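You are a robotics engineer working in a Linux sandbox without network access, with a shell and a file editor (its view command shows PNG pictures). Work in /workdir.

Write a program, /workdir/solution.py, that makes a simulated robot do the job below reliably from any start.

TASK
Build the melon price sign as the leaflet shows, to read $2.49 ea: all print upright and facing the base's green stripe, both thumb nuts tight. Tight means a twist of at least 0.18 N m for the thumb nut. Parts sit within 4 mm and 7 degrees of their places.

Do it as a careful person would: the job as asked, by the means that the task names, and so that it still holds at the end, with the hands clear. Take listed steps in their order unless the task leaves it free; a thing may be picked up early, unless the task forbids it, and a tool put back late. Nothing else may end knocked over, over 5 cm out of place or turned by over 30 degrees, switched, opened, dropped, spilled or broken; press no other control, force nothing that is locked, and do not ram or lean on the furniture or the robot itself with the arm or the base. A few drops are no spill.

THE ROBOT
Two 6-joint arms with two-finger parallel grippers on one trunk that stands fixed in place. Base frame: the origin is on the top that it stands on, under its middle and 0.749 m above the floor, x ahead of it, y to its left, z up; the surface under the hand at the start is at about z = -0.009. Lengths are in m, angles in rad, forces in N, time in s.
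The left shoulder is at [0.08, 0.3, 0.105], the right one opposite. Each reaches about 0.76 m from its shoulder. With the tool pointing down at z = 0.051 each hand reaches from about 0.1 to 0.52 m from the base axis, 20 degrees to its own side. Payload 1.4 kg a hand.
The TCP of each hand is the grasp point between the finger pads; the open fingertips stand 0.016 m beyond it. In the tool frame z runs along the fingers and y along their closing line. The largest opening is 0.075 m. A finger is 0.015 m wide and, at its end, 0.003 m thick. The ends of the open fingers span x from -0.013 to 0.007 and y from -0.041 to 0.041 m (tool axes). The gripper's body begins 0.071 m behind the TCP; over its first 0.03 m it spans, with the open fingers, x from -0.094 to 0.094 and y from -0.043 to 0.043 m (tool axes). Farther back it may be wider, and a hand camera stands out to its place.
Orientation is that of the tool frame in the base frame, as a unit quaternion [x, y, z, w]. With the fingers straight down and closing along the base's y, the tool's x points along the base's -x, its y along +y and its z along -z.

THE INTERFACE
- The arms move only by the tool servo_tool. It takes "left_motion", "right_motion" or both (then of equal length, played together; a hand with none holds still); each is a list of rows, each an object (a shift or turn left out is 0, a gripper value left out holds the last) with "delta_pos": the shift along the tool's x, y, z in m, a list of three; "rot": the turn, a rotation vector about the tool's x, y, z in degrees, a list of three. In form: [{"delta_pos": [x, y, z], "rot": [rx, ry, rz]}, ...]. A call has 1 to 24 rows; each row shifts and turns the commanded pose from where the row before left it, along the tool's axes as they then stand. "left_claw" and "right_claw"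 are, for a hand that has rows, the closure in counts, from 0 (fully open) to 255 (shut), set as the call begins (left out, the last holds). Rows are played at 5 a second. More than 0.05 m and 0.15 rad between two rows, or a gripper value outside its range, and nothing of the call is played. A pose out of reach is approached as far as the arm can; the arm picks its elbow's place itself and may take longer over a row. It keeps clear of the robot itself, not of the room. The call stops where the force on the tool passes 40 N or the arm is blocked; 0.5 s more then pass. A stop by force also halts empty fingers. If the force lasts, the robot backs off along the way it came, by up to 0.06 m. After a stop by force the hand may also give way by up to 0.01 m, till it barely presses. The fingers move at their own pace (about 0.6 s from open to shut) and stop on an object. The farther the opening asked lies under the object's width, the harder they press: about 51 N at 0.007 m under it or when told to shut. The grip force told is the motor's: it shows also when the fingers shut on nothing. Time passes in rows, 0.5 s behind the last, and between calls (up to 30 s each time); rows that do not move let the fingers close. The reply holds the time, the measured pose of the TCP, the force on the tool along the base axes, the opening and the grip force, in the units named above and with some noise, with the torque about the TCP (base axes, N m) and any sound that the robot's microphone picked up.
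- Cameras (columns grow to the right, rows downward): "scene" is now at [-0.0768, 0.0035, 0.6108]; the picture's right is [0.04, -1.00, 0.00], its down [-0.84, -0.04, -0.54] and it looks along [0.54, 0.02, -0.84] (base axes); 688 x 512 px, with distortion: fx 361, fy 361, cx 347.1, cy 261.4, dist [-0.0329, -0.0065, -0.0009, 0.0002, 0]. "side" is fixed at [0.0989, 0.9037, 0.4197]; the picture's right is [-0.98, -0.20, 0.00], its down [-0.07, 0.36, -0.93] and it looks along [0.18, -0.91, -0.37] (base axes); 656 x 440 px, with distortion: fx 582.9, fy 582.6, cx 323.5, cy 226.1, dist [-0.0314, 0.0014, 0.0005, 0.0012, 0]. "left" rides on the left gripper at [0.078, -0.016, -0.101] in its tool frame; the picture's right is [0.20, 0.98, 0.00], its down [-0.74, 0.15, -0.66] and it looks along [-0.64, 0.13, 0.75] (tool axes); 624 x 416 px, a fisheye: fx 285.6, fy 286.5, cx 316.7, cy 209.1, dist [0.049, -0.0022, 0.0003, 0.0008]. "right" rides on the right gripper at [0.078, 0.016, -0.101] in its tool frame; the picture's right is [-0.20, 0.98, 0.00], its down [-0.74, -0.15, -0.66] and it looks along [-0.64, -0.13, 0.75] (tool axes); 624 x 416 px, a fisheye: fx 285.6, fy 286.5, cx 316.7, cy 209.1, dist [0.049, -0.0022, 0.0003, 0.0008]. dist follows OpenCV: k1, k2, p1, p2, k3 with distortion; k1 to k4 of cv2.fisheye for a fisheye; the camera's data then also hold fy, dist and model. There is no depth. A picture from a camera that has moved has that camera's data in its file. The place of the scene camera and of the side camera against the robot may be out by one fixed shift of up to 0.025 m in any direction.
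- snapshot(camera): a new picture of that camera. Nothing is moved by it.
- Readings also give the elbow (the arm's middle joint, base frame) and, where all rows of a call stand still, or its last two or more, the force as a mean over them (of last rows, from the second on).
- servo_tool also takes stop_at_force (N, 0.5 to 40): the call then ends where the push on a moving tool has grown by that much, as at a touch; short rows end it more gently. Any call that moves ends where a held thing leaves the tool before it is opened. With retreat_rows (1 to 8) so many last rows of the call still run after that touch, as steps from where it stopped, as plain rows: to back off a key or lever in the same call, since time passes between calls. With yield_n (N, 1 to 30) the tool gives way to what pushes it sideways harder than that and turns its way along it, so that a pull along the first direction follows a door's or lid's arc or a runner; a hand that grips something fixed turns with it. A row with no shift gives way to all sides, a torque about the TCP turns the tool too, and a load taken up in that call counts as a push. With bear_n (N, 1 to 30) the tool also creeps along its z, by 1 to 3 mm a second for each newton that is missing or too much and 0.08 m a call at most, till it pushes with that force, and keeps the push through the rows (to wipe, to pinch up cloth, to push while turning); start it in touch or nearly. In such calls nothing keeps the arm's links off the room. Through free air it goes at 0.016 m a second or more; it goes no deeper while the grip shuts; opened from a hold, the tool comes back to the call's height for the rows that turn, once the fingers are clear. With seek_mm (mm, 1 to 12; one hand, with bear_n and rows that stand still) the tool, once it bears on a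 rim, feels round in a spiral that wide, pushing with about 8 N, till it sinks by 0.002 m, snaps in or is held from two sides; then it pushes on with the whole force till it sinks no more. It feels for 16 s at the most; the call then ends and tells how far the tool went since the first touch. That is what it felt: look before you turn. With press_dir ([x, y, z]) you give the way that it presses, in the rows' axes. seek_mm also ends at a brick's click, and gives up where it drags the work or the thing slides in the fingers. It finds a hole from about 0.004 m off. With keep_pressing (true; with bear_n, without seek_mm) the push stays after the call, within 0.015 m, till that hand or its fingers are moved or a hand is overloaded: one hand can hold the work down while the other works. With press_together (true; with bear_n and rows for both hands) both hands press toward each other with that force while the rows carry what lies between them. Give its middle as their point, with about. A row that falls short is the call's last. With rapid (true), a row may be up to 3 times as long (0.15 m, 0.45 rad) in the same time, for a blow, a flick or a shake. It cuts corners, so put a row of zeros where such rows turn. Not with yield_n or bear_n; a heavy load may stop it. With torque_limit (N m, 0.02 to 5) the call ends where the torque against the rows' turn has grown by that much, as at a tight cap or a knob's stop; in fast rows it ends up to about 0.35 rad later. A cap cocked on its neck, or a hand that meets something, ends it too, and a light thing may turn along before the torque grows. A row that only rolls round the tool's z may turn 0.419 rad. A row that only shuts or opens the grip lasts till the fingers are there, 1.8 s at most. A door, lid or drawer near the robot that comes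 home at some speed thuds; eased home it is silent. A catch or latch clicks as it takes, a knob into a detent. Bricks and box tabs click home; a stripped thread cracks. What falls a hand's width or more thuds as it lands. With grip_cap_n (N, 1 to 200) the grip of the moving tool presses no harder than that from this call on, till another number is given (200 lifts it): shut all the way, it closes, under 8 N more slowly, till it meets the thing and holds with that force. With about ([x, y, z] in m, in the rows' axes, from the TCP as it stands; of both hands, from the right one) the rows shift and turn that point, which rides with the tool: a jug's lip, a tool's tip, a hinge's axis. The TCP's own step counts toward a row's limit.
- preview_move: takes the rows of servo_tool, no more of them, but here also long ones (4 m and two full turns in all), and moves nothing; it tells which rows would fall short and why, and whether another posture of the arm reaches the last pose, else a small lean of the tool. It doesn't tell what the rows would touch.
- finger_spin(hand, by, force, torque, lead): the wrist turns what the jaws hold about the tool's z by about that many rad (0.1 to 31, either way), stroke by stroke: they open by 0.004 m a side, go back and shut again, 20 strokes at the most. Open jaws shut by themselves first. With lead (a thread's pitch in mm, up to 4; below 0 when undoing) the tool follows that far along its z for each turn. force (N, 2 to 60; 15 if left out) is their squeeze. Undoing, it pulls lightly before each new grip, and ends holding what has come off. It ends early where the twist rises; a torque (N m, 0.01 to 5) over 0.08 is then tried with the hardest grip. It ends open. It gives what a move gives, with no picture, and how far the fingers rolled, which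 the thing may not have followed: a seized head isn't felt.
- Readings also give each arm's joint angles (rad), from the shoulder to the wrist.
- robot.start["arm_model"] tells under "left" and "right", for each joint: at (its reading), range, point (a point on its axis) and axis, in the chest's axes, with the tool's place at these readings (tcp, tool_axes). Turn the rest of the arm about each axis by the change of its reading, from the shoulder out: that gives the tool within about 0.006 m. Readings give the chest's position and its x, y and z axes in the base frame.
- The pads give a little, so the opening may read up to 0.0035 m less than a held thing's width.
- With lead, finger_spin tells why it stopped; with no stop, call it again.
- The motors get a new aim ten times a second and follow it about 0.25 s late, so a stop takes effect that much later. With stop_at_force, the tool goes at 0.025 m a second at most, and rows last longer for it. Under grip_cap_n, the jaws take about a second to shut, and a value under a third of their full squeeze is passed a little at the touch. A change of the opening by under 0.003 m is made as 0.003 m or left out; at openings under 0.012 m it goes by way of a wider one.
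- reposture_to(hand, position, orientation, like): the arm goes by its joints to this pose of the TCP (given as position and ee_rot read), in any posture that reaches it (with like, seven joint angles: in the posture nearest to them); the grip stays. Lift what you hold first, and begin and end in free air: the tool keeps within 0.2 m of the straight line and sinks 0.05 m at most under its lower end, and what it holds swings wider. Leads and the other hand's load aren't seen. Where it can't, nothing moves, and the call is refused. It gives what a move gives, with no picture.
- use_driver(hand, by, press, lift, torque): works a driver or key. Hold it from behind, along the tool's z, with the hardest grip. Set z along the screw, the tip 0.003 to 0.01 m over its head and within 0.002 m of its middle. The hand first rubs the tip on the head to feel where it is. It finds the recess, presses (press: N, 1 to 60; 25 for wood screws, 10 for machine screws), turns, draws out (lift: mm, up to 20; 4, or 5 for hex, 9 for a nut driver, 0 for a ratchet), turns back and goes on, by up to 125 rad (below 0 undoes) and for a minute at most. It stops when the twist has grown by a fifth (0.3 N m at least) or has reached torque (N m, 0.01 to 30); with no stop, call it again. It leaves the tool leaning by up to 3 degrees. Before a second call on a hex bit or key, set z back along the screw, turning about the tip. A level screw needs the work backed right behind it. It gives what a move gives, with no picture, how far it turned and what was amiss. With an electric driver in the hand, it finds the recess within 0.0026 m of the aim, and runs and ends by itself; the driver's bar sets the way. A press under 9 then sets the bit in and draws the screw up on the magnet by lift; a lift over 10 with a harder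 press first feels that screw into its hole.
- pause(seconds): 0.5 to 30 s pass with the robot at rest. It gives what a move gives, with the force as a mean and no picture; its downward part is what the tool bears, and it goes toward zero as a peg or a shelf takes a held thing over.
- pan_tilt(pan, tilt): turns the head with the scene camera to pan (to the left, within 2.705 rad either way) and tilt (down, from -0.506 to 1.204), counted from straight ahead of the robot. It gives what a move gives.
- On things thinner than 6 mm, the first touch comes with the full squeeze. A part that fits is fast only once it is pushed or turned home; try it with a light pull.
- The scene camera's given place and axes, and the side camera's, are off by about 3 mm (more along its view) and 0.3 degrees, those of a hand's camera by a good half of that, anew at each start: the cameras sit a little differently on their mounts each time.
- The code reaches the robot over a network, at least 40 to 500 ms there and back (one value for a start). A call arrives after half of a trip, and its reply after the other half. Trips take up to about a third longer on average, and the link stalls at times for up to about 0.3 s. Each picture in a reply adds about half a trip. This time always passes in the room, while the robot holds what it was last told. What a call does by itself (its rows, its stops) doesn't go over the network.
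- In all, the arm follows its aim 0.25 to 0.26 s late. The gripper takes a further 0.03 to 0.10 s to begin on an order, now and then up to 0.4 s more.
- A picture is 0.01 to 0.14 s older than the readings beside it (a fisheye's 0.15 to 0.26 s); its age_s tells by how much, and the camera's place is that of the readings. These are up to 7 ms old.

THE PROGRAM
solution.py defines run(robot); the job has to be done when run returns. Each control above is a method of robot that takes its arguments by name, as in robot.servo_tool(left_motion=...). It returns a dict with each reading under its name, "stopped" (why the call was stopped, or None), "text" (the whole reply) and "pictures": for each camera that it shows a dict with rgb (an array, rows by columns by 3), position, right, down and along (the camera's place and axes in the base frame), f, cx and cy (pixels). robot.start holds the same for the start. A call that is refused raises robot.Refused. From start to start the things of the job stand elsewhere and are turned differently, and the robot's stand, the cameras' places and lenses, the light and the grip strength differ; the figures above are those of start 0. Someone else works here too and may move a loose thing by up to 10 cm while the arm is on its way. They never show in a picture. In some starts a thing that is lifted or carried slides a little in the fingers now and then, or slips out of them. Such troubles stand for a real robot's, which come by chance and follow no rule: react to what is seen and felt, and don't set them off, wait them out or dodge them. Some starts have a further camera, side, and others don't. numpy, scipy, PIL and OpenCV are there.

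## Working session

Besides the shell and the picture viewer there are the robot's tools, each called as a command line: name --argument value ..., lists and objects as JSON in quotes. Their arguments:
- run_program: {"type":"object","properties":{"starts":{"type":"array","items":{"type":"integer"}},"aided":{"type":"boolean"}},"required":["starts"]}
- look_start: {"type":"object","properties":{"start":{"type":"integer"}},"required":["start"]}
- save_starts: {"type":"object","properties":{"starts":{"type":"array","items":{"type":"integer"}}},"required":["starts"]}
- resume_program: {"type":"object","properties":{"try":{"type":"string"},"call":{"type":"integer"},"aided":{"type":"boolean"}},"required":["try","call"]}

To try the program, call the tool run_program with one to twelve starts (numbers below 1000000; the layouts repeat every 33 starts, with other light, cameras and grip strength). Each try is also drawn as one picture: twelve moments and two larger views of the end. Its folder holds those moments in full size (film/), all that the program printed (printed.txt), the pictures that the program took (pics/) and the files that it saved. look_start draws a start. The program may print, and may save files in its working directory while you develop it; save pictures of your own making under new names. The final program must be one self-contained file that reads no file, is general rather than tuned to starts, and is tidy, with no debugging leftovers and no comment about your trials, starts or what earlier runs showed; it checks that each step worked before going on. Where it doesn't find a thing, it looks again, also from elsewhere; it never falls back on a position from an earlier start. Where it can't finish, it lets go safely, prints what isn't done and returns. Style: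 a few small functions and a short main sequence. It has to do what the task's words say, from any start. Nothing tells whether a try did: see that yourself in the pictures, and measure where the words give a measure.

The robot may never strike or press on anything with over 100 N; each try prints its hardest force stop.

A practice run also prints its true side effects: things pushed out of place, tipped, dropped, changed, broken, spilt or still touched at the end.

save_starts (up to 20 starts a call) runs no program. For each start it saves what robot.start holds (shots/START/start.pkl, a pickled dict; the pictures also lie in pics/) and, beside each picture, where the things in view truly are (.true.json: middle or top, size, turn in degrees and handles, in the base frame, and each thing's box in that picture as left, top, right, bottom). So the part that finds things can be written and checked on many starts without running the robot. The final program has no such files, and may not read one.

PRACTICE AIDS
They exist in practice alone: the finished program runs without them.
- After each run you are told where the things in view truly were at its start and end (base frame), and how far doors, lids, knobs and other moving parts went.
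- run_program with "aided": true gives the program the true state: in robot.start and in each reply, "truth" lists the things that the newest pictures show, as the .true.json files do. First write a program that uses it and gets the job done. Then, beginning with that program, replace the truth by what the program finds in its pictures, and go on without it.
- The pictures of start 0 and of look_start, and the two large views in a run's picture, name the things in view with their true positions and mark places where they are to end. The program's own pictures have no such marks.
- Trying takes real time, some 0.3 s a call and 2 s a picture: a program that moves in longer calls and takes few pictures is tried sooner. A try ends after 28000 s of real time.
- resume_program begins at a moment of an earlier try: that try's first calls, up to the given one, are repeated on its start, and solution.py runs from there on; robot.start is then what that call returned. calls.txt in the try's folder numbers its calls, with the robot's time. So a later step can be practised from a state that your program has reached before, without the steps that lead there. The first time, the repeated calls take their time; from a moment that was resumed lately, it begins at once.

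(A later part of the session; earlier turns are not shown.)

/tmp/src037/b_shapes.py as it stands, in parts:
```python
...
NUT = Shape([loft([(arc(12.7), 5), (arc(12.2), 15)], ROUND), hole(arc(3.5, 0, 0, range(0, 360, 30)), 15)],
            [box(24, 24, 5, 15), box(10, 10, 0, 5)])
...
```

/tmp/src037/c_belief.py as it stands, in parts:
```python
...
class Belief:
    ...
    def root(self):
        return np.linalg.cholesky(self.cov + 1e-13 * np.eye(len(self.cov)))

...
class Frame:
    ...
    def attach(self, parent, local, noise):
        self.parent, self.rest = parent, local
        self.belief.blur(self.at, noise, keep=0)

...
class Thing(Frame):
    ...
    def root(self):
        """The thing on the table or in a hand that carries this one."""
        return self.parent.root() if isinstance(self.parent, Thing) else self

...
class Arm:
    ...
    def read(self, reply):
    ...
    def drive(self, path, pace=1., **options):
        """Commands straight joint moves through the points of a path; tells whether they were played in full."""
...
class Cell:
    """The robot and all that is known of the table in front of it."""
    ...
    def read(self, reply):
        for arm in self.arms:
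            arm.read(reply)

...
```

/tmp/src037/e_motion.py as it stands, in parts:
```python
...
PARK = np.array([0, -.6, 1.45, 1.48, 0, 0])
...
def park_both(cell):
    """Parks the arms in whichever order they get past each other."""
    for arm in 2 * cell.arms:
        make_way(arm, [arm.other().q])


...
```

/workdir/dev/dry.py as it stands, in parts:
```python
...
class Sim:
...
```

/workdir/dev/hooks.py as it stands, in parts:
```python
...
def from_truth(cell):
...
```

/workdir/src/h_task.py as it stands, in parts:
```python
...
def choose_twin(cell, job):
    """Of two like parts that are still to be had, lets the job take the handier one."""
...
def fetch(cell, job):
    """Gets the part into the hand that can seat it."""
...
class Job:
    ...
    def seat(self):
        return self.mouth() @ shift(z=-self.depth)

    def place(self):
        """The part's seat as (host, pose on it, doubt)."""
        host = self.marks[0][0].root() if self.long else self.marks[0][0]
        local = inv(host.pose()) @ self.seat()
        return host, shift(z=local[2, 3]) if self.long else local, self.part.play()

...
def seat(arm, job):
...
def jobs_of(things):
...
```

```bash
cd /workdir; cat dev/n196.py; cat dev/dry.py; cat dev/dryall.sh; grep -n "def shift" -A8 src/a_geom.py
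```

```text
from lib import *
start,R=raises('037_start196');_,S=shots('037_start196')
poses,widths,costs=grasps_of(NUT)
for a,st,n in [r for r in R if 'no grasp' in r[0][0]][::3]:
    cell=thaw(start,st);job=[j for j in jobs_of(cell.things) if j.part.name=='nut 2'][0];T=job.part.pose();print(T[:3,2],T[:3,3]*1000,cell.table.pose()[2,3]*1000,job.part.middle()*1000)
    c=pick_costs(job,poses,widths);print(np.isfinite(c).sum(1),c.min(1))
ims=[]
for k in (413,414,416,417,418,423,424,426,430,431,432,452,453,454):
    cell=thaw(start,S[k+1][1] if k<440 else S[k][1]);[a.__dict__.update(d) for a,d in zip(cell.arms,S[k][1]['arms'])];ph=photo_of(cell,S[k][0],S[k][3]);h=cell.things['nut 2']
    u=ph.project(apply(inv(ph.arm.camera.pose()),h.middle()[None]))[0];w=110 if S[k][0]=='right' and k<440 else 66
    im=overlay(ph,3,False);im=cv2.getRectSubPix(im,(3*w,3*w),tuple(map(float,3*u)));im=cv2.resize(im,(280,280));cv2.putText(im,str(k+1),(3,15),0,.5,(255,255,255),1);ims.append(im)
save('a.png',mont(ims,5))
"""Kinematic dry run: ideal arm, no pictures."""
exec(open("/workdir/dev/lib.py").read())
import traceback
os.chdir('/tmp');exec(open('/workdir/dev/hooks.py').read())
class Sim:
    class Refused(Exception): pass
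    def __init__(s,n):
        s.start=load(n);s.start['truth']=truth(n);c=Cell(Fake(n));s.T={a.hand:a.aim for a in c.arms};s.w={h:.075 for h in SIDE};s.t=0;s.calls=0;s.q={a.hand:a.q for a in c.arms}
    def reply(s):
        r=dict(stopped=None,time=s.t,text='');s.calls+=1
        for h in SIDE:
            c=joints_for(h,s.T[h]);q=s.q[h]=np.clip(s.q[h],c-FRICTION*.8,c+FRICTION*.8);k=SIDE[h]
            r.update({h+'_joint angles':[-k*q[0],q[1],0,q[2],q[3],k*q[4]+PI/2,k*q[5]],h+'_position':links(h,q)[-1][:3,3],h+'_grip_width':s.w[h],h+'_wrist_torque':[0.,0,0],h+'_contact_force':[0,0,0]})
        return r
    def pause(s,seconds): s.t+=seconds;return s.reply()
    def servo_tool(s,**k):
        for h in SIDE:
            for r in k.get(h+'_motion',[]):
                assert norm(r['delta_pos'])<=.05 and np.radians(norm(r.get('rot',0)))<=.15,r
                s.T[h]=s.T[h]@twist(np.r_[r['delta_pos'],np.radians(r.get('rot',[0,0,0]))]);s.t+=.2
            if h+'_claw' in k: s.w[h]=.075*(1-k[h+'_claw']/255) or s.width
        s.t+=.7;return s.reply()
class Blind(View):
    def __init__(s,arm): s.arm,s.cell=arm,arm.cell;s.expected=collections.defaultdict(lambda:50);s.found=s.expected;arm.cell.robot.t+=.8
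    def share(s,t): return 1
    def lacks(s,t,k=0): return False
    def colours(s,t,p): return np.zeros(p.shape),np.ones(p.shape[:-1],bool)
def find_front(cell,thing): read_face(cell,thing);thing.unread=()
look=lambda arm,*a,**k:Blind(arm)
_th=close_on
def close_on(arm,part,width): arm.cell.robot.width=width;return _th(arm,part,width)
_sw=swing
def swing(arm,nut,*a,**k): _sw(arm,nut,*a,**k);nut.rest=shift(STUD*MM,0,.154);arm.torque=.5
def find_in_hand(p): pass
def tally(p,t): return [9,9],[9,9]
def push_home(arm,job): steer(arm,job.tool(shift(z=-job.depth)));return True
align_cameras=None
def note(*a):
    if a[0]=='STROKES': print('%s%d/%d'%(a[1][0],a[2],a[3]),end=' ')
    if a[0]=='PLAN' and (cell.things[a[1]].parent not in cell.arms or len(a[4])>1): print(a[1].replace('tile ','').replace(' ','')[:5]+':'+'>'.join(h[0]+str(t) for h,_,t in a[4]),end=' ',flush=True)
for n in eval(sys.argv[1]):
    t=time.time();cell=Cell(Sim(n));cell.read(cell.robot.start);cell.belief.mean+=cell.belief.root()@np.random.default_rng(n+int(os.environ.get('SEED',0))).normal(size=len(cell.belief.mean));from_truth(cell);[a.drive([PARK]) for a in cell.arms];print(n,end=' ')
    for job in jobs_of(cell.things):
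        try:
            if job.part.name in('tile $','origin strip'): x=cell.things['base'] if job.part.shape is TILE else job.part;print('view %.1f'%max([v[0] for a in cell.arms for v in (setattr(x,"unread",(-1,1)) or face_views(a,x))]),end=' ')
            try: fit(cell,job)
            except Setback as e: print('(%s)'%str(e)[:12],end=' ');park_both(cell);fit(cell,job)
        except Setback as e:
            tb=e.__traceback__
            while tb.tb_next: tb=tb.tb_next
            L=tb.tb_frame.f_locals;info=''
            if 'begin' in L: info=[[sorted(set(np.degrees(np.arctan2(L['poses'][np.isfinite(c),2,0],-L['poses'][np.isfinite(c),2,2])).round().astype(int).tolist())) for c in L[k]] for k in('begin','finish')];info=[[x[:1]+x[-1:] for x in y] for y in info]
            if 'path' in L:
                a=L['arm'];g=Room(a).check(np.array([a.q,L['q']]),a.opening,True)[1];info=a.q,L['q'],g.min(1)*1000,g.argmin(1),g.shape[1]
            print('\n   !!',job.part.name,e,info,[f.name for f in traceback.extract_tb(e.__traceback__)[1:]]);b=cell.things['base'];job.part.attach(b,inv(b.pose())@job.seat(),doubt(1,1))
            for a in cell.arms: a.drive([PARK])
    print('sim %d s, cpu %d s'%(cell.robot.t,time.time()-t))
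(python3 dry.py "$1[::2]" > /tmp/dry0.txt 2>&1) & python3 dry.py "$1[1::2]" > /tmp/dry1.txt 2>&1; wait
cat /tmp/dry0.txt /tmp/dry1.txt | grep -o "^[0-9][0-9]* \|!!.*\|.*Error.*" | sed "s/array//g; s/\['fetch', 'plan', 'plan'\]//" | tr '\n' ' ' | sed 's/!!/\n!!/g'
20:def shift(x=0., y=0., z=0.):
21-    """Translation as a 4x4 pose; like the other helpers it takes arrays too."""
22-    p = np.stack(np.broadcast_arrays(x, y, z), -1)
23-    T = np.tile(np.eye(4), p.shape[:-1] + (1, 1))
24-    T[..., :3, 3] = p
25-    return T
26-
27-
28-def turn(axis, angle):
```

```bash
cd /workdir; ./ed <<'E'
@@ h sub
NUDGES = (0, 0, 0, .003, -.003, 0, .0055, -.0055)
==
NUDGES = (0, 0, 0, 0, .003, -.003, 0, .0055, -.0055)
@@ h sub
 not in self.part.cell.arms or not self.entries:
==
 not in self.part.cell.arms:
@@ h sub
NUDGES[(self.entries - 1) % len(NUDGES)]
==
NUDGES[self.entries % len(NUDGES)]
@@ h sub
        blind = 2 * (tip * self.long * camera[:, 0] < 0) + (self.part.shape is NUT) * np.maximum(.06 - camera[:, 2], 0) / .0013
        return 40 * (self.manners[0][1] - abs(tip)) + blind + 5 * self.tried.count((arm, tip))
==
        blind = tip * self.long * camera[:, 0] < 0
        low = (self.part.shape is NUT) * np.maximum(.06 - camera[:, 2], 0) / .0013
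        return 40 * (self.manners[0][1] - abs(tip)) + 2 * blind + low + 5 * self.tried.count((arm, tip))
E
cat > dev/nutall.py <<'E'
import sys
N=sys.argv[1];sys.argv[1]='[]'
exec(open('/workdir/dev/dry.py').read())
for n in eval(N):
    t=time.time();rng=np.random.default_rng(n)
    try: cell=Cell(Sim(n))
    except Exception as e: print(n,'n/a');continue
    cell.read(cell.robot.start);cell.belief.mean+=cell.belief.root()@rng.normal(size=len(cell.belief.mean));from_truth(cell);[a.drive([PARK]) for a in cell.arms]
    jobs=jobs_of(cell.things)
    for job in jobs[:10]: job.part.attach(*job.place())
    print(n,end=' ')
    for job in jobs[10:12]:
      for k in range(3):
        try: choose_twin(cell,job);seat(fetch(cell,job),job);print('done r%d'%job.relays,end=' ');break
        except Setback as e: print('(%s: %s)'%(e,'/'.join(f.name for f in traceback.extract_tb(e.__traceback__)[2:])),end=' ');park_both(cell)
    print('cpu %d'%(time.time()-t),flush=True)
E
cd dev; (timeout 200 python nutall.py "[31,28,2,3,4,5,6,7]" > /tmp/n0.txt 2>&1 &) ; timeout 200 python nutall.py "[8,9,10,11,12,13,14,0]" > /tmp/n1.txt 2>&1; sleep 3; cat /tmp/n0.txt /tmp/n1.txt
```

```text
31 nut1:l10>T nut1:l-20 nut1:l-20 done r0 nut2:l10>T nut2:l10>T nut2:r-20 done r1 cpu 25
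28 nut1:l-20 nut1:l-20 nut1:l-20 done r0 nut2:l-40 done r0 cpu 18
2 nut1:r-20 nut1:r-20 nut1:r-20 done r0 nut2:r-20 done r0 cpu 19
3 nut1:r25>T nut1:r-25 nut1:r-25 done r0 nut2:r25>T done r0 cpu 16
4 nut1:l-15>T nut1:r-30 nut1:r-30 done r0 nut2:l-25 done r0 cpu 13
5 nut1:r-30 nut1:r-30 nut1:r-30 done r0 nut2:l-25 done r0 cpu 13
6 nut1:r-20 nut1:r-15 nut1:r-20 done r0 nut2:l-15 done r0 cpu 20
7 nut1:l-35 nut1:l-35 nut1:l-35 done r0 nut2:r-15 done r0 cpu 18
8 nut1:r-20 nut1:r-20 nut1:r-20 done r0 nut2:r-20 done r0 cpu 18
9 nut1:r-20 nut1:r-20 nut1:r-20 done r0 nut2:r-30 done r0 cpu 18
10 nut1:r-30 nut1:r-30 nut1:r-30 done r0 nut2:r-25 done r0 cpu 18
11 nut1:r-30 nut1:r-30 nut1:r-30 done r0 nut2:r-20 done r0 cpu 16
12 nut1:r5>T nut1:r10>T nut1:r10>T nut1:r10>T nut1:r-20 done r1 nut2:r5>T nut2:r5>T nut2:r-20 done r1 cpu 26
13 nut1:r-45>T nut1:r-30 nut1:r-30 done r0 nut2:r-45>T done r0 cpu 17
14 nut1:r-30 nut1:r-30 nut1:r-30 done r0 nut2:r-20 done r0 cpu 16
0 nut1:r-20 nut1:r-20 nut1:r-20 done r0 nut2:l-20 done r0 cpu 19
```

```bash
cd /workdir/dev; sed 's/^for n in eval(N):/if os.environ.get("OLD"): Job.reluctance=lambda s,a,g,an,t: 5*s.tried.count((a,t))\nfor n in eval(N):/' nutall.py > /tmp/na.py; cp /tmp/na.py nutall.py; (timeout 260 python nutall.py "[1,15,16,17,18,19,20,21,22,23]" > /tmp/n0.txt 2>&1 &) ; timeout 200 python nutall.py "[24,26,27,29,30,32]" > /tmp/n1.txt 2>&1; OLD=1 timeout 100 python nutall.py "[12,31,28]" >> /tmp/n1.txt; sleep 10; cat /tmp/n0.txt /tmp/n1.txt
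```

```text
1 nut1:l-25 nut1:l-25 nut1:l-25 done r0 nut2:r-20 done r0 cpu 23
15 nut1:r-40 nut1:l-20 nut1:l-20 done r0 nut2:r-40 done r0 cpu 21
16 nut1:r-20 nut1:r-20 nut1:r-20 done r0 nut2:r-20 done r0 cpu 19
17 nut1:r-20 nut1:r-20 nut1:r-20 done r0 nut2:l-20 done r0 cpu 20
18 nut1:r-30 nut1:r-30 nut1:r-30 done r0 nut2:r-20 done r0 cpu 17
19 nut1:l-25 nut1:l-25 nut1:l-25 done r0 nut2:l-20 done r0 cpu 19
20 nut1:l-25 nut1:l-25 nut1:l-25 done r0 nut2:r-25 done r0 cpu 20
21 nut1:r-20 nut1:r-20 nut1:r-20 done r0 nut2:r-20 done r0 cpu 20
22 nut1:l-35 nut1:l-35 nut1:l-35 done r0 nut2:l-20 done r0 cpu 19
23 nut1:l-30 nut1:l-30 nut1:l-30 done r0 nut2:l-20 done r0 cpu 18
24 nut1:r-25 nut1:l-20 nut1:l-20 done r0 nut2:l-40 done r0 cpu 21
26 nut1:l-20 nut1:l-20 nut1:l-20 done r0 nut2:r-20 done r0 cpu 22
27 nut1:r-30 nut1:r-30 nut1:r-30 done r0 nut2:r-20 done r0 cpu 18
29 nut1:r-20 nut1:r-30 nut1:r-20 done r0 nut2:l-20 done r0 cpu 21
30 nut1:r10>T nut1:r-20 nut1:r-20 done r0 nut2:r10>T nut2:r10>T nut2:r-25 done r1 cpu 26
32 nut1:r-20 nut1:r-20 nut1:r-20 done r0 nut2:r-25 done r0 cpu 20
12 nut1:r5>T nut1:r10>T nut1:r10>T nut1:r10>T nut1:r-20 done r1 nut2:r5>T nut2:r5>T nut2:r-20 done r1 cpu 29
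31 nut1:l10>T nut1:l-20 nut1:l-20 done r0 nut2:l10>T nut2:l10>T nut2:r-20 done r1 cpu 28
28 nut1:l-20 nut1:l-20 nut1:l-20 done r0 nut2:l-40 done r0 cpu 20
```

```bash
cd /workdir; python dev/final.py /workdir/solution.py; python -m py_compile solution.py && wc -l solution.py; awk 'length>125' solution.py | wc -l; grep -n "note(\|open(\|pickle\|truth\|savefig\|imwrite" solution.py | head; python -c "import pyflakes" 2>&1 | tail -1; diff <(cat dev/final034.py) solution.py | grep -c '^[<>]'; head -30 solution.py; cp solution.py dev/final038.py; rm -rf /tmp/src038; cp -r src /tmp/src038
```

```text
unused: ['_', '__exit__', 'run']
undefined: []
2338 lines; longest 125 ; >125: 0
2338 solution.py
0
415:    """One arm: its readings, its commanded pose, and the errors between readings and truth."""
ModuleNotFoundError: No module named 'pyflakes'
130
"""Builds the melon price sign: tiles, posts, origin strip, name panel, cross bar, thumb nuts and toppers.

The hand cameras find the parts by colour and measure them by their edges. One running estimate holds the poses of all
things together with the errors of both arms, and every grasp and insertion is steered and checked by it.
"""
import collections
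import itertools

import cv2
import numpy as np
from scipy.spatial.transform import Rotation

# ---------------------------------------------------------------- geometry

PI, MM = np.pi, .001
norm = np.linalg.norm
inv = np.linalg.inv


def shift(x=0., y=0., z=0.):
    """Translation as a 4x4 pose; like the other helpers it takes arrays too."""
    p = np.stack(np.broadcast_arrays(x, y, z), -1)
    T = np.tile(np.eye(4), p.shape[:-1] + (1, 1))
    T[..., :3, 3] = p
    return T


def turn(axis, angle):
    """Rotation about the axis 'x', 'y' or 'z' as a 4x4 pose."""
    i, j = {'x': (1, 2), 'y': (2, 0), 'z': (0, 1)}[axis]
```

run_program --starts '[200,201,202,203,204,205,206,207,208,209]'

```text
start 200: the program ran to its end; ended at 2660 s after 2024 calls; force stops 0; side effects: none; picture: runs/038_start200/film.png
truly, at the start (base frame, m): sign base middle [0.339, -0.183, 0.002], turned -81.0 degrees; nine tile middle [0.226, 0.177, 0.03], turned -101.0 degrees; dollar tile middle [0.216, 0.124, 0.03], turned -101.0 degrees; two tile middle [0.195, 0.018, 0.03], turned -101.0 degrees; each tile middle [0.284, 0.11, 0.062], turned -101.0 degrees; four tile middle [0.274, 0.057, 0.062], turned -101.0 degrees; grooved post middle [0.435, 0.137, 0.078], turned -70.0 degrees; grooved post middle [0.456, 0.081, 0.078], turned -70.0 degrees; origin strip middle [0.174, -0.426, -0.001], turned -113.0 degrees; name panel middle [0.373, -0.544, 0.018], turned -81.0 degrees; cross bar middle [0.486, -0.55, -0.004], turned -72.0 degrees; melon topper middle [0.509, -0.061, 0.027], turned -70.0 degrees; star topper middle [0.48, 0.016, 0.039], turned -70.0 degrees; thumb nut middle [0.449, -0.266, -0.002], turned -50.0 degrees; thumb nut middle [0.175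, -0.169, -0.002], turned 71.0 degrees; five tile middle [0.295, 0.163, 0.062], turned -101.0 degrees
truly, at the end (base frame, m): sign base middle [0.339, -0.183, 0.002], turned -81.0 degrees; nine tile middle [0.345, -0.224, 0.036], turned -82.0 degrees; dollar tile middle [0.326, -0.102, 0.036], turned -81.0 degrees; two tile middle [0.332, -0.142, 0.036], turned -81.0 degrees; each tile middle [0.351, -0.264, 0.036], turned -81.0 degrees; four tile middle [0.339, -0.183, 0.036], turned -81.0 degrees; grooved post middle [0.356, -0.298, 0.078], turned 98.0 degrees; grooved post middle [0.321, -0.069, 0.078], turned -82.0 degrees; origin strip middle [0.339, -0.183, 0.08], turned -81.0 degrees; name panel middle [0.338, -0.183, 0.113], turned -81.0 degrees; cross bar middle [0.339, -0.182, 0.143], turned 99.0 degrees; melon topper middle [0.331, -0.138, 0.162], turned -81.0 degrees; star topper middle [0.346, -0.226, 0.174], turned -81.0 degrees; thumb nut middle [0.357, -0.301, 0.157], turned 159.0 degrees; thumb nut middle [0.32, -0.066, 0.157], turned 0.0 degrees; five tile middle [0.294, 0.163, 0.062], turned -101.0 degrees
star topper: the star topper sticks
The sign is built.

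start 201: the program ran to its end; ended at 3558 s after 1980 calls; force stops 0; side effects: none; picture: runs/038_start201/film.png
truly, at the start (base frame, m): sign base middle [0.276, -0.22, 0.007], turned 91.0 degrees; nine tile middle [0.227, 0.191, 0.035], turned -120.0 degrees; dollar tile middle [0.2, 0.144, 0.035], turned -120.0 degrees; two tile middle [0.146, 0.051, 0.035], turned -120.0 degrees; each tile middle [0.261, 0.109, 0.067], turned -120.0 degrees; four tile middle [0.234, 0.063, 0.067], turned -120.0 degrees; grooved post middle [0.446, 0.143, 0.083], turned -89.0 degrees; grooved post middle [0.447, 0.083, 0.083], turned -89.0 degrees; origin strip middle [0.267, -0.547, 0.012], turned -78.0 degrees; name panel middle [0.315, -0.536, 0.023], turned -78.0 degrees; cross bar middle [0.454, -0.468, 0.001], turned -100.0 degrees; melon topper middle [0.45, -0.069, 0.032], turned -89.0 degrees; star topper middle [0.448, 0.013, 0.044], turned -89.0 degrees; thumb nut middle [0.152, -0.308, 0.003], turned -6.0 degrees; thumb nut middle [0.413, -0.283, 0.003], turned -146.0 degrees; five tile middle [0.288, 0.156, 0.067], turned -120.0 degrees
truly, at the end (base frame, m): sign base middle [0.276, -0.22, 0.007], turned 91.0 degrees; nine tile middle [0.275, -0.178, 0.041], turned 91.0 degrees; dollar tile middle [0.277, -0.302, 0.041], turned 91.0 degrees; two tile middle [0.277, -0.261, 0.041], turned 91.0 degrees; each tile middle [0.274, -0.138, 0.041], turned 91.0 degrees; four tile middle [0.276, -0.219, 0.041], turned 91.0 degrees; grooved post middle [0.274, -0.104, 0.083], turned -90.0 degrees; grooved post middle [0.278, -0.336, 0.083], turned 90.0 degrees; origin strip middle [0.276, -0.219, 0.085], turned 91.0 degrees; name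 panel middle [0.276, -0.22, 0.118], turned 91.0 degrees; cross bar middle [0.275, -0.221, 0.148], turned 91.0 degrees; melon topper middle [0.276, -0.266, 0.167], turned 91.0 degrees; star topper middle [0.274, -0.176, 0.179], turned 91.0 degrees; thumb nut middle [0.274, -0.101, 0.162], turned -65.0 degrees; thumb nut middle [0.278, -0.339, 0.162], turned -137.0 degrees; five tile middle [0.288, 0.156, 0.067], turned -120.0 degrees
The sign is built.

start 202: the program ran to its end; ended at 5537 s after 3333 calls; force stops 0; side effects: none; picture: runs/038_start202/film.png
truly, at the start (base frame, m): sign base middle [0.192, -0.231, 0.004], turned 98.0 degrees; nine tile middle [0.171, 0.14, 0.032], turned -71.0 degrees; dollar tile middle [0.189, 0.089, 0.032], turned -71.0 degrees; two tile middle [0.225, -0.013, 0.032], turned -71.0 degrees; each tile middle [0.255, 0.112, 0.064], turned -71.0 degrees; four tile middle [0.273, 0.061, 0.064], turned -71.0 degrees; grooved post middle [0.393, 0.127, 0.08], turned -92.0 degrees; grooved post middle [0.391, 0.067, 0.08], turned -92.0 degrees; origin strip middle [0.137, -0.466, 0.001], turned 97.0 degrees; name panel middle [0.349, -0.516, 0.02], turned -86.0 degrees; cross bar middle [0.458, -0.521, -0.002], turned 116.0 degrees; melon topper middle [0.384, -0.085, 0.029], turned -92.0 degrees; star topper middle [0.388, -0.003, 0.041], turned -92.0 degrees; thumb nut middle [0.513, 0.12, 0.0], turned 76.0 degrees; thumb nut middle [0.292, -0.376, 0.0], turned -11.0 degrees; five tile middle [0.237, 0.163, 0.064], turned -71.0 degrees
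truly, at the end (base frame, m): sign base middle [0.244, -0.288, 0.004], turned 28.0 degrees; nine tile middle [0.28, -0.268, 0.038], turned 28.0 degrees; dollar tile middle [0.172, -0.326, 0.038], turned 28.0 degrees; two tile middle [0.208, -0.306, 0.038], turned 28.0 degrees; each tile middle [0.317, -0.249, 0.038], turned 28.0 degrees; four tile middle [0.244, -0.287, 0.038], turned 28.0 degrees; grooved post middle [0.344, -0.238, 0.093], turned -153.0 degrees; grooved post middle [0.14, -0.346, 0.081], turned 28.0 degrees; origin strip middle [0.242, -0.292, 0.089], turned 28.0 degrees; name panel middle [0.241, -0.294, 0.122], turned 28.0 degrees; cross bar middle [0.241, -0.295, 0.152], turned -152.0 degrees; melon topper middle [0.384, -0.085, 0.029], turned -92.0 degrees; star topper middle [0.387, -0.003, 0.041], turned -92.0 degrees; thumb nut middle [0.345, -0.241, 0.172], turned -19.0 degrees; thumb nut middle [0.135, -0.352, 0.159], turned 173.0 degrees; five tile middle [0.237, 0.163, 0.064], turned -71.0 degrees
origin strip: the origin strip does not go in
cross bar: stopped in row 9 (right hand): the held thing left the tool; the commanded pose is now the measured one
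nut 2: the nut 2 is not between the fingers
nut 2: the right arm is held back
nut 2: the right arm is held back
nut 2: the right arm is held back
nut 2: the right arm is held back
nut 2: stopped in row 6 (right hand): the held thing left the tool; the commanded pose is now the measured one
nut 2: not found: base
nut 2: not found: base
nut 2: not found: base
nut 2: not found: base
nut 2: not found: base
nut 2: not found: base
nut 2: not found: base
nut 2: not found: base
Not done (not found: base): nut 2, star topper, melon topper

start 203: the program ran to its end; ended at 2911 s after 1884 calls; force stops 0; side effects: none; picture: runs/038_start203/film.png
truly, at the start (base frame, m): sign base middle [0.137, 0.021, 0.009], turned -93.0 degrees; nine tile middle [0.199, 0.401, 0.037], turned -100.0 degrees; dollar tile middle [0.19, 0.348, 0.037], turned -100.0 degrees; two tile middle [0.172, 0.241, 0.037], turned -100.0 degrees; each tile middle [0.259, 0.336, 0.069], turned -100.0 degrees; four tile middle [0.25, 0.283, 0.069], turned -100.0 degrees; grooved post middle [0.381, 0.257, 0.085], turned -87.0 degrees; grooved post middle [0.384, 0.197, 0.085], turned -87.0 degrees; origin strip middle [0.272, -0.203, 0.014], turned -72.0 degrees; name panel middle [0.319, -0.188, 0.025], turned -72.0 degrees; cross bar middle [0.407, -0.244, 0.003], turned -88.0 degrees; melon topper middle [0.391, 0.046, 0.034], turned -87.0 degrees; star topper middle [0.388, 0.128, 0.046], turned -87.0 degrees; thumb nut middle [0.289, 0.082, 0.005], turned -76.0 degrees; thumb nut middle [0.285, -0.383, 0.005], turned 121.0 degrees; three tile middle [0.241, 0.23, 0.069], turned -100.0 degrees
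truly, at the end (base frame, m): sign base middle [0.137, 0.021, 0.009], turned -94.0 degrees; nine tile middle [0.135, -0.019, 0.043], turned -93.0 degrees; dollar tile middle [0.142, 0.103, 0.043], turned -94.0 degrees; two tile middle [0.14, 0.062, 0.043], turned -93.0 degrees; each tile middle [0.132, -0.061, 0.043], turned -93.0 degrees; four tile middle [0.137, 0.021, 0.043], turned -94.0 degrees; grooved post middle [0.13, -0.094, 0.085], turned 86.0 degrees; grooved post middle [0.144, 0.137, 0.085], turned -95.0 degrees; origin strip middle [0.137, 0.021, 0.087], turned -93.0 degrees; name panel middle [0.137, 0.021, 0.12], turned -93.0 degrees; cross bar middle [0.137, 0.022, 0.15], turned -94.0 degrees; melon topper middle [0.14, 0.067, 0.169], turned -94.0 degrees; star topper middle [0.134, -0.023, 0.181], turned -93.0 degrees; thumb nut middle [0.13, -0.097, 0.164], turned 138.0 degrees; thumb nut middle [0.144, 0.14, 0.164], turned -151.0 degrees; five tile middle [0.268, 0.389, 0.069], turned -100.0 degrees
The sign is built.

start 204: the program ran to its end; ended at 2683 s after 2006 calls; force stops 0; side effects: none; picture: runs/038_start204/film.png
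truly, at the start (base frame, m): sign base middle [0.257, -0.052, 0.01], turned 93.0 degrees; nine tile middle [0.162, 0.329, 0.038], turned -88.0 degrees; dollar tile middle [0.163, 0.276, 0.038], turned -88.0 degrees; two tile middle [0.166, 0.168, 0.038], turned -88.0 degrees; each tile middle [0.233, 0.277, 0.07], turned -88.0 degrees; four tile middle [0.235, 0.223, 0.07], turned -88.0 degrees; grooved post middle [0.418, 0.285, 0.086], turned -96.0 degrees; grooved post middle [0.412, 0.226, 0.086], turned -96.0 degrees; origin strip middle [0.166, -0.395, 0.015], turned -88.0 degrees; name panel middle [0.216, -0.394, 0.026], turned -88.0 degrees; cross bar middle [0.341, -0.417, 0.004], turned 86.0 degrees; melon topper middle [0.397, 0.074, 0.035], turned -96.0 degrees; star topper middle [0.405, 0.156, 0.047], turned -96.0 degrees; thumb nut middle [0.427, -0.116, 0.006], turned 128.0 degrees; thumb nut middle [0.114, -0.147, 0.006], turned -100.0 degrees; post holder middle [0.408, 0.184, 0.01], turned -96.0 degrees
truly, at the end (base frame, m): sign base middle [0.257, -0.052, 0.01], turned 93.0 degrees; nine tile middle [0.254, -0.011, 0.044], turned 93.0 degrees; dollar tile middle [0.261, -0.134, 0.044], turned 93.0 degrees; two tile middle [0.257, -0.093, 0.044], turned 93.0 degrees; each tile middle [0.252, 0.03, 0.044], turned 93.0 degrees; four tile middle [0.257, -0.052, 0.044], turned 93.0 degrees; grooved post middle [0.263, -0.167, 0.086], turned 93.0 degrees; grooved post middle [0.25, 0.063, 0.086], turned -87.0 degrees; origin strip middle [0.257, -0.052, 0.088], turned 93.0 degrees; name panel middle [0.257, -0.052, 0.121], turned 93.0 degrees; cross bar middle [0.256, -0.052, 0.151], turned -86.0 degrees; melon topper middle [0.259, -0.097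, 0.17], turned 93.0 degrees; star topper middle [0.254, -0.008, 0.182], turned 95.0 degrees; thumb nut middle [0.25, 0.066, 0.165], turned -159.0 degrees; thumb nut middle [0.263, -0.17, 0.165], turned -94.0 degrees; five tile middle [0.232, 0.331, 0.07], turned -88.0 degrees
The sign is built.

start 205: the program ran to its end; ended at 3221 s after 2278 calls; force stops 0; side effects: none; picture: runs/038_start205/film.png
truly, at the start (base frame, m): sign base middle [0.348, 0.0, 0.003], turned -178.0 degrees; nine tile middle [0.259, 0.346, 0.031], turned -70.0 degrees; dollar tile middle [0.278, 0.295, 0.031], turned -70.0 degrees; two tile middle [0.315, 0.193, 0.031], turned -70.0 degrees; each tile middle [0.343, 0.319, 0.063], turned -70.0 degrees; four tile middle [0.362, 0.268, 0.063], turned -70.0 degrees; grooved post middle [0.508, 0.362, 0.079], turned -105.0 degrees; grooved post middle [0.493, 0.304, 0.079], turned -105.0 degrees; origin strip middle [0.367, -0.218, 0.0], turned 74.0 degrees; name panel middle [0.281, -0.278, 0.019], turned -97.0 degrees; cross bar middle [0.441, -0.317, -0.003], turned 95.0 degrees; melon topper middle [0.455, 0.157, 0.028], turned -105.0 degrees; star topper middle [0.475, 0.236, 0.04], turned -105.0 degrees; thumb nut middle [0.361, 0.111, -0.001], turned -156.0 degrees; thumb nut middle [0.115, -0.173, -0.001], turned -136.0 degrees; three tile middle [0.38, 0.217, 0.063], turned -70.0 degrees
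truly, at the end (base frame, m): sign base middle [0.348, 0.0, 0.003], turned -178.0 degrees; nine tile middle [0.307, -0.001, 0.037], turned -178.0 degrees; dollar tile middle [0.43, 0.003, 0.037], turned -178.0 degrees; two tile middle [0.389, 0.002, 0.037], turned -178.0 degrees; each tile middle [0.266, -0.003, 0.037], turned -178.0 degrees; four tile middle [0.348, 0.0, 0.037], turned -178.0 degrees; grooved post middle [0.464, 0.004, 0.079], turned -178.0 degrees; grooved post middle [0.232, -0.004, 0.079], turned 1.0 degrees; origin strip middle [0.348, 0.0, 0.081], turned -178.0 degrees; name panel middle [0.347, 0.0, 0.114], turned -178.0 degrees; cross bar middle [0.349, 0.0, 0.144], turned -178.0 degrees; melon topper middle [0.394, 0.002, 0.163], turned -178.0 degrees; star topper middle [0.304, 0.001, 0.175], turned -178.0 degrees; thumb nut middle [0.229, -0.004, 0.158], turned -156.0 degrees; thumb nut middle [0.467, 0.004, 0.158], turned -91.0 degrees; five tile middle [0.325, 0.37, 0.063], turned -70.0 degrees
cross bar: stopped in row 1 (right hand): the held thing left the tool; the commanded pose is now the measured one
nut 1: stopped in row 11 (left hand): the held thing left the tool; the commanded pose is now the measured one
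nut 2: stopped in row 5 (left hand): the held thing left the tool; the commanded pose is now the measured one
The sign is built.

start 206: the program ran to its end; ended at 2268 s after 1830 calls; force stops 0; side effects: none; picture: runs/038_start206/film.png
truly, at the start (base frame, m): sign base middle [0.257, -0.149, 0.007], turned -87.0 degrees; nine tile middle [0.222, 0.219, 0.035], turned -91.0 degrees; dollar tile middle [0.221, 0.165, 0.035], turned -91.0 degrees; two tile middle [0.219, 0.057, 0.035], turned -91.0 degrees; each tile middle [0.291, 0.164, 0.067], turned -91.0 degrees; four tile middle [0.29, 0.11, 0.067], turned -91.0 degrees; grooved post middle [0.384, 0.15, 0.083], turned -89.0 degrees; grooved post middle [0.385, 0.09, 0.083], turned -89.0 degrees; origin strip middle [0.23, -0.484, 0.012], turned -127.0 degrees; name panel middle [0.27, -0.514, 0.022], turned -127.0 degrees; cross bar middle [0.406, -0.38, 0.001], turned -87.0 degrees; melon topper middle [0.388, -0.062, 0.032], turned -89.0 degrees; star topper middle [0.386, 0.02, 0.043], turned -89.0 degrees; thumb nut middle [0.375, -0.147, 0.002], turned 75.0 degrees; thumb nut middle [0.118, -0.124, 0.002], turned -83.0 degrees; five tile middle [0.292, 0.218, 0.067], turned -91.0 degrees
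truly, at the end (base frame, m): sign base middle [0.257, -0.149, 0.007], turned -87.0 degrees; nine tile middle [0.259, -0.19, 0.041], turned -87.0 degrees; dollar tile middle [0.253, -0.067, 0.041], turned -87.0 degrees; two tile middle [0.255, -0.108, 0.041], turned -87.0 degrees; each tile middle [0.261, -0.23, 0.041], turned -87.0 degrees; four tile middle [0.257, -0.149, 0.041], turned -87.0 degrees; grooved post middle [0.263, -0.265, 0.083], turned 92.0 degrees; grooved post middle [0.251, -0.033, 0.083], turned -88.0 degrees; origin strip middle [0.257, -0.148, 0.085], turned -87.0 degrees; name panel middle [0.257, -0.149, 0.117], turned -87.0 degrees; cross bar middle [0.258, -0.148, 0.148], turned 93.0 degrees; melon topper middle [0.255, -0.103, 0.167], turned -87.0 degrees; star topper middle [0.26, -0.193, 0.178], turned -87.0 degrees; thumb nut middle [0.263, -0.268, 0.161], turned -40.0 degrees; thumb nut middle [0.251, -0.03, 0.161], turned 163.0 degrees; five tile middle [0.291, 0.218, 0.067], turned -91.0 degrees
The sign is built.

start 207: the program ran to its end; ended at 2783 s after 1906 calls; force stops 0; side effects: none; picture: runs/038_start207/film.png
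truly, at the start (base frame, m): sign base middle [0.206, -0.204, 0.004], turned -87.0 degrees; nine tile middle [0.17, 0.151, 0.032], turned -66.0 degrees; dollar tile middle [0.192, 0.102, 0.032], turned -66.0 degrees; two tile middle [0.235, 0.003, 0.032], turned -66.0 degrees; each tile middle [0.256, 0.13, 0.064], turned -66.0 degrees; four tile middle [0.278, 0.081, 0.064], turned -66.0 degrees; grooved post middle [0.41, 0.073, 0.08], turned -86.0 degrees; grooved post middle [0.414, 0.013, 0.08], turned -86.0 degrees; origin strip middle [0.075, -0.568, 0.001], turned -79.0 degrees; name panel middle [0.301, -0.529, 0.019], turned -89.0 degrees; cross bar middle [0.522, -0.565, -0.002], turned 21.0 degrees; melon topper middle [0.424, -0.138, 0.029], turned -86.0 degrees; star topper middle [0.419, -0.057, 0.04], turned -86.0 degrees; thumb nut middle [0.399, -0.357, -0.001], turned 2.0 degrees; thumb nut middle [0.328, -0.219, -0.001], turned 86.0 degrees; five tile middle [0.234, 0.18, 0.064], turned -66.0 degrees
truly, at the end (base frame, m): sign base middle [0.206, -0.204, 0.004], turned -87.0 degrees; nine tile middle [0.208, -0.245, 0.038], turned -88.0 degrees; dollar tile middle [0.202, -0.123, 0.038], turned -87.0 degrees; two tile middle [0.204, -0.164, 0.038], turned -88.0 degrees; each tile middle [0.21, -0.286, 0.038], turned -87.0 degrees; four tile middle [0.206, -0.204, 0.038], turned -88.0 degrees; grooved post middle [0.201, -0.089, 0.08], turned -88.0 degrees; grooved post middle [0.212, -0.32, 0.08], turned 92.0 degrees; origin strip middle [0.206, -0.204, 0.082], turned -87.0 degrees; name panel middle [0.206, -0.204, 0.114], turned -87.0 degrees; cross bar middle [0.206, -0.204, 0.145], turned 93.0 degrees; melon topper middle [0.204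, -0.159, 0.164], turned -86.0 degrees; star topper middle [0.209, -0.249, 0.175], turned -87.0 degrees; thumb nut middle [0.2, -0.086, 0.158], turned -34.0 degrees; thumb nut middle [0.212, -0.322, 0.158], turned -6.0 degrees; five tile middle [0.234, 0.18, 0.064], turned -66.0 degrees
nut 2: the nut 2 drags on its seat
The sign is built.

start 208: the program ran to its end; ended at 3254 s after 2149 calls; force stops 0; side effects: none; picture: runs/038_start208/film.png
truly, at the start (base frame, m): sign base middle [0.249, 0.109, 0.012], turned 67.0 degrees; nine tile middle [0.207, 0.471, 0.04], turned -76.0 degrees; dollar tile middle [0.22, 0.419, 0.04], turned -76.0 degrees; two tile middle [0.245, 0.314, 0.04], turned -76.0 degrees; each tile middle [0.288, 0.435, 0.072], turned -76.0 degrees; four tile middle [0.301, 0.383, 0.072], turned -76.0 degrees; grooved post middle [0.419, 0.418, 0.088], turned -88.0 degrees; grooved post middle [0.421, 0.358, 0.088], turned -88.0 degrees; origin strip middle [0.217, -0.058, 0.009], turned -1.0 degrees; name panel middle [0.295, -0.192, 0.027], turned -74.0 degrees; cross bar middle [0.418, -0.046, 0.006], turned -79.0 degrees; melon topper middle [0.426, 0.206, 0.037], turned -88.0 degrees; star topper middle [0.423, 0.288, 0.048], turned -88.0 degrees; thumb nut middle [0.562, -0.069, 0.007], turned -105.0 degrees; thumb nut middle [0.439, 0.132, 0.007], turned -59.0 degrees; five tile middle [0.275, 0.488, 0.072], turned -76.0 degrees
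truly, at the end (base frame, m): sign base middle [0.249, 0.109, 0.012], turned 67.0 degrees; nine tile middle [0.265, 0.146, 0.046], turned 67.0 degrees; dollar tile middle [0.217, 0.034, 0.046], turned 66.0 degrees; two tile middle [0.233, 0.071, 0.046], turned 67.0 degrees; each tile middle [0.281, 0.184, 0.046], turned 66.0 degrees; four tile middle [0.25, 0.109, 0.046], turned 67.0 degrees; grooved post middle [0.203, 0.003, 0.088], turned 66.0 degrees; grooved post middle [0.295, 0.216, 0.088], turned -114.0 degrees; origin strip middle [0.249, 0.11, 0.09], turned 67.0 degrees; name panel middle [0.249, 0.109, 0.122], turned 67.0 degrees; cross bar middle [0.248, 0.109, 0.153], turned -113.0 degrees; melon topper middle [0.229, 0.069, 0.172], turned 67.0 degrees; star topper middle [0.266, 0.151, 0.183], turned 66.0 degrees; thumb nut middle [0.296, 0.218, 0.166], turned -126.0 degrees; thumb nut middle [0.202, 0.0, 0.166], turned -99.0 degrees; three tile middle [0.313, 0.33, 0.072], turned -76.0 degrees
origin strip: the right arm is at the end of its reach
The sign is built.

start 209: the program ran to its end; ended at 2992 s after 2195 calls; force stops 0; side effects: none; picture: runs/038_start209/film.png
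truly, at the start (base frame, m): sign base middle [0.303, -0.214, 0.008], turned 8.0 degrees; nine tile middle [0.236, 0.186, 0.036], turned -129.0 degrees; dollar tile middle [0.201, 0.145, 0.036], turned -129.0 degrees; two tile middle [0.133, 0.061, 0.036], turned -129.0 degrees; each tile middle [0.256, 0.1, 0.068], turned -129.0 degrees; four tile middle [0.221, 0.059, 0.068], turned -129.0 degrees; grooved post middle [0.487, 0.108, 0.084], turned -92.0 degrees; grooved post middle [0.486, 0.048, 0.084], turned -92.0 degrees; origin strip middle [0.174, -0.415, 0.005], turned -94.0 degrees; name panel middle [0.337, -0.424, 0.023], turned -54.0 degrees; cross bar middle [0.5, -0.586, 0.002], turned 107.0 degrees; melon topper middle [0.481, -0.104, 0.033], turned -92.0 degrees; star topper middle [0.484, -0.022, 0.044], turned -92.0 degrees; thumb nut middle [0.088, -0.472, 0.003], turned 95.0 degrees; thumb nut middle [0.466, -0.322, 0.003], turned 162.0 degrees; five tile middle [0.29, 0.142, 0.068], turned -129.0 degrees
truly, at the end (base frame, m): sign base middle [0.303, -0.214, 0.008], turned 8.0 degrees; nine tile middle [0.344, -0.208, 0.042], turned 9.0 degrees; dollar tile middle [0.222, -0.226, 0.042], turned 8.0 degrees; two tile middle [0.263, -0.22, 0.042], turned 8.0 degrees; each tile middle [0.384, -0.202, 0.042], turned 8.0 degrees; four tile middle [0.303, -0.214, 0.042], turned 8.0 degrees; grooved post middle [0.418, -0.198, 0.084], turned -173.0 degrees; grooved post middle [0.189, -0.231, 0.084], turned 8.0 degrees; origin strip middle [0.304, -0.214, 0.086], turned 8.0 degrees; name panel middle [0.303, -0.214, 0.118], turned 8.0 degrees; cross bar middle [0.302, -0.215, 0.149], turned -171.0 degrees; melon topper middle [0.258, -0.221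, 0.168], turned 9.0 degrees; star topper middle [0.347, -0.207, 0.179], turned 9.0 degrees; thumb nut middle [0.421, -0.197, 0.162], turned 104.0 degrees; thumb nut middle [0.186, -0.232, 0.162], turned 67.0 degrees; five tile middle [0.29, 0.142, 0.068], turned -129.0 degrees
The sign is built.
```

```bash
cd /workdir; ls runs/038_start202 | head; ls runs/038_start202/pics | wc -l; ls runs/038_start202/film; head -5 runs/038_start202/calls.txt; wc -l runs/038_start202/calls.txt; cat dev/judge.py
```

```text
calls.txt
film
film.png
pics
printed.txt
solution.py
1838
00_0s.png
01_75s.png
02_275s.png
03_527s.png
04_894s.png
05_1355s.png
06_1876s.png
07_2840s.png
08_3316s.png
09_3870s.png
10_4803s.png
11_5537s.png
1 1.2 s pause
2 1.4 s snapshot
3 2.9 s pause
4 3.1 s snapshot
5 6.3 s servo_tool
3333 runs/038_start202/calls.txt
import numpy as np,sys
# order: base 9 $ 2 ea 4 post post strip panel bar melon star nut nut ; each x y z yaw (mm, deg)
N='9 $ 2. ea 4 post post strip panel bar melon star nut nut'.split()
P={'9':(41,34),'$':(-82,34),'2.':(-41,34),'ea':(82,34),'4':(0,34),'post':(116,76),'strip':(0,78),'panel':(0,110.5),'bar':(0,141),'melon':(-45,160),'star':(45,171.3),'nut':(119,154.3)}
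for l in open(sys.argv[1]):
    n,r=l.split(':');v=np.array([list(map(float,s.split())) for s in r.split(';')]);b=v[0];c,s=np.cos(np.radians(b[3])),np.sin(np.radians(b[3]));E=[];A=[];sg={}
    for k,p in zip(N,v[1:]):
        d=p[:3]-b[:3];x,y=c*d[0]+s*d[1],-s*d[0]+c*d[1];X,Z=P[k];a=p[3]-b[3]
        if k in('post','nut'): X*=np.sign(x);sg[k]=sg.get(k,0)+np.sign(x)
        if k=='post' and x>0:a+=180
        a=0 if k=='nut' else (a+90)%180-90 if k=='bar' else (a+180)%360-180
        E.append(np.linalg.norm([x-X,y,d[2]-Z]));A.append(abs(a))
    print(n,'worst %.1f mm (%s), %d deg'%(max(E),N[np.argmax(E)],max(A)),sg)
```

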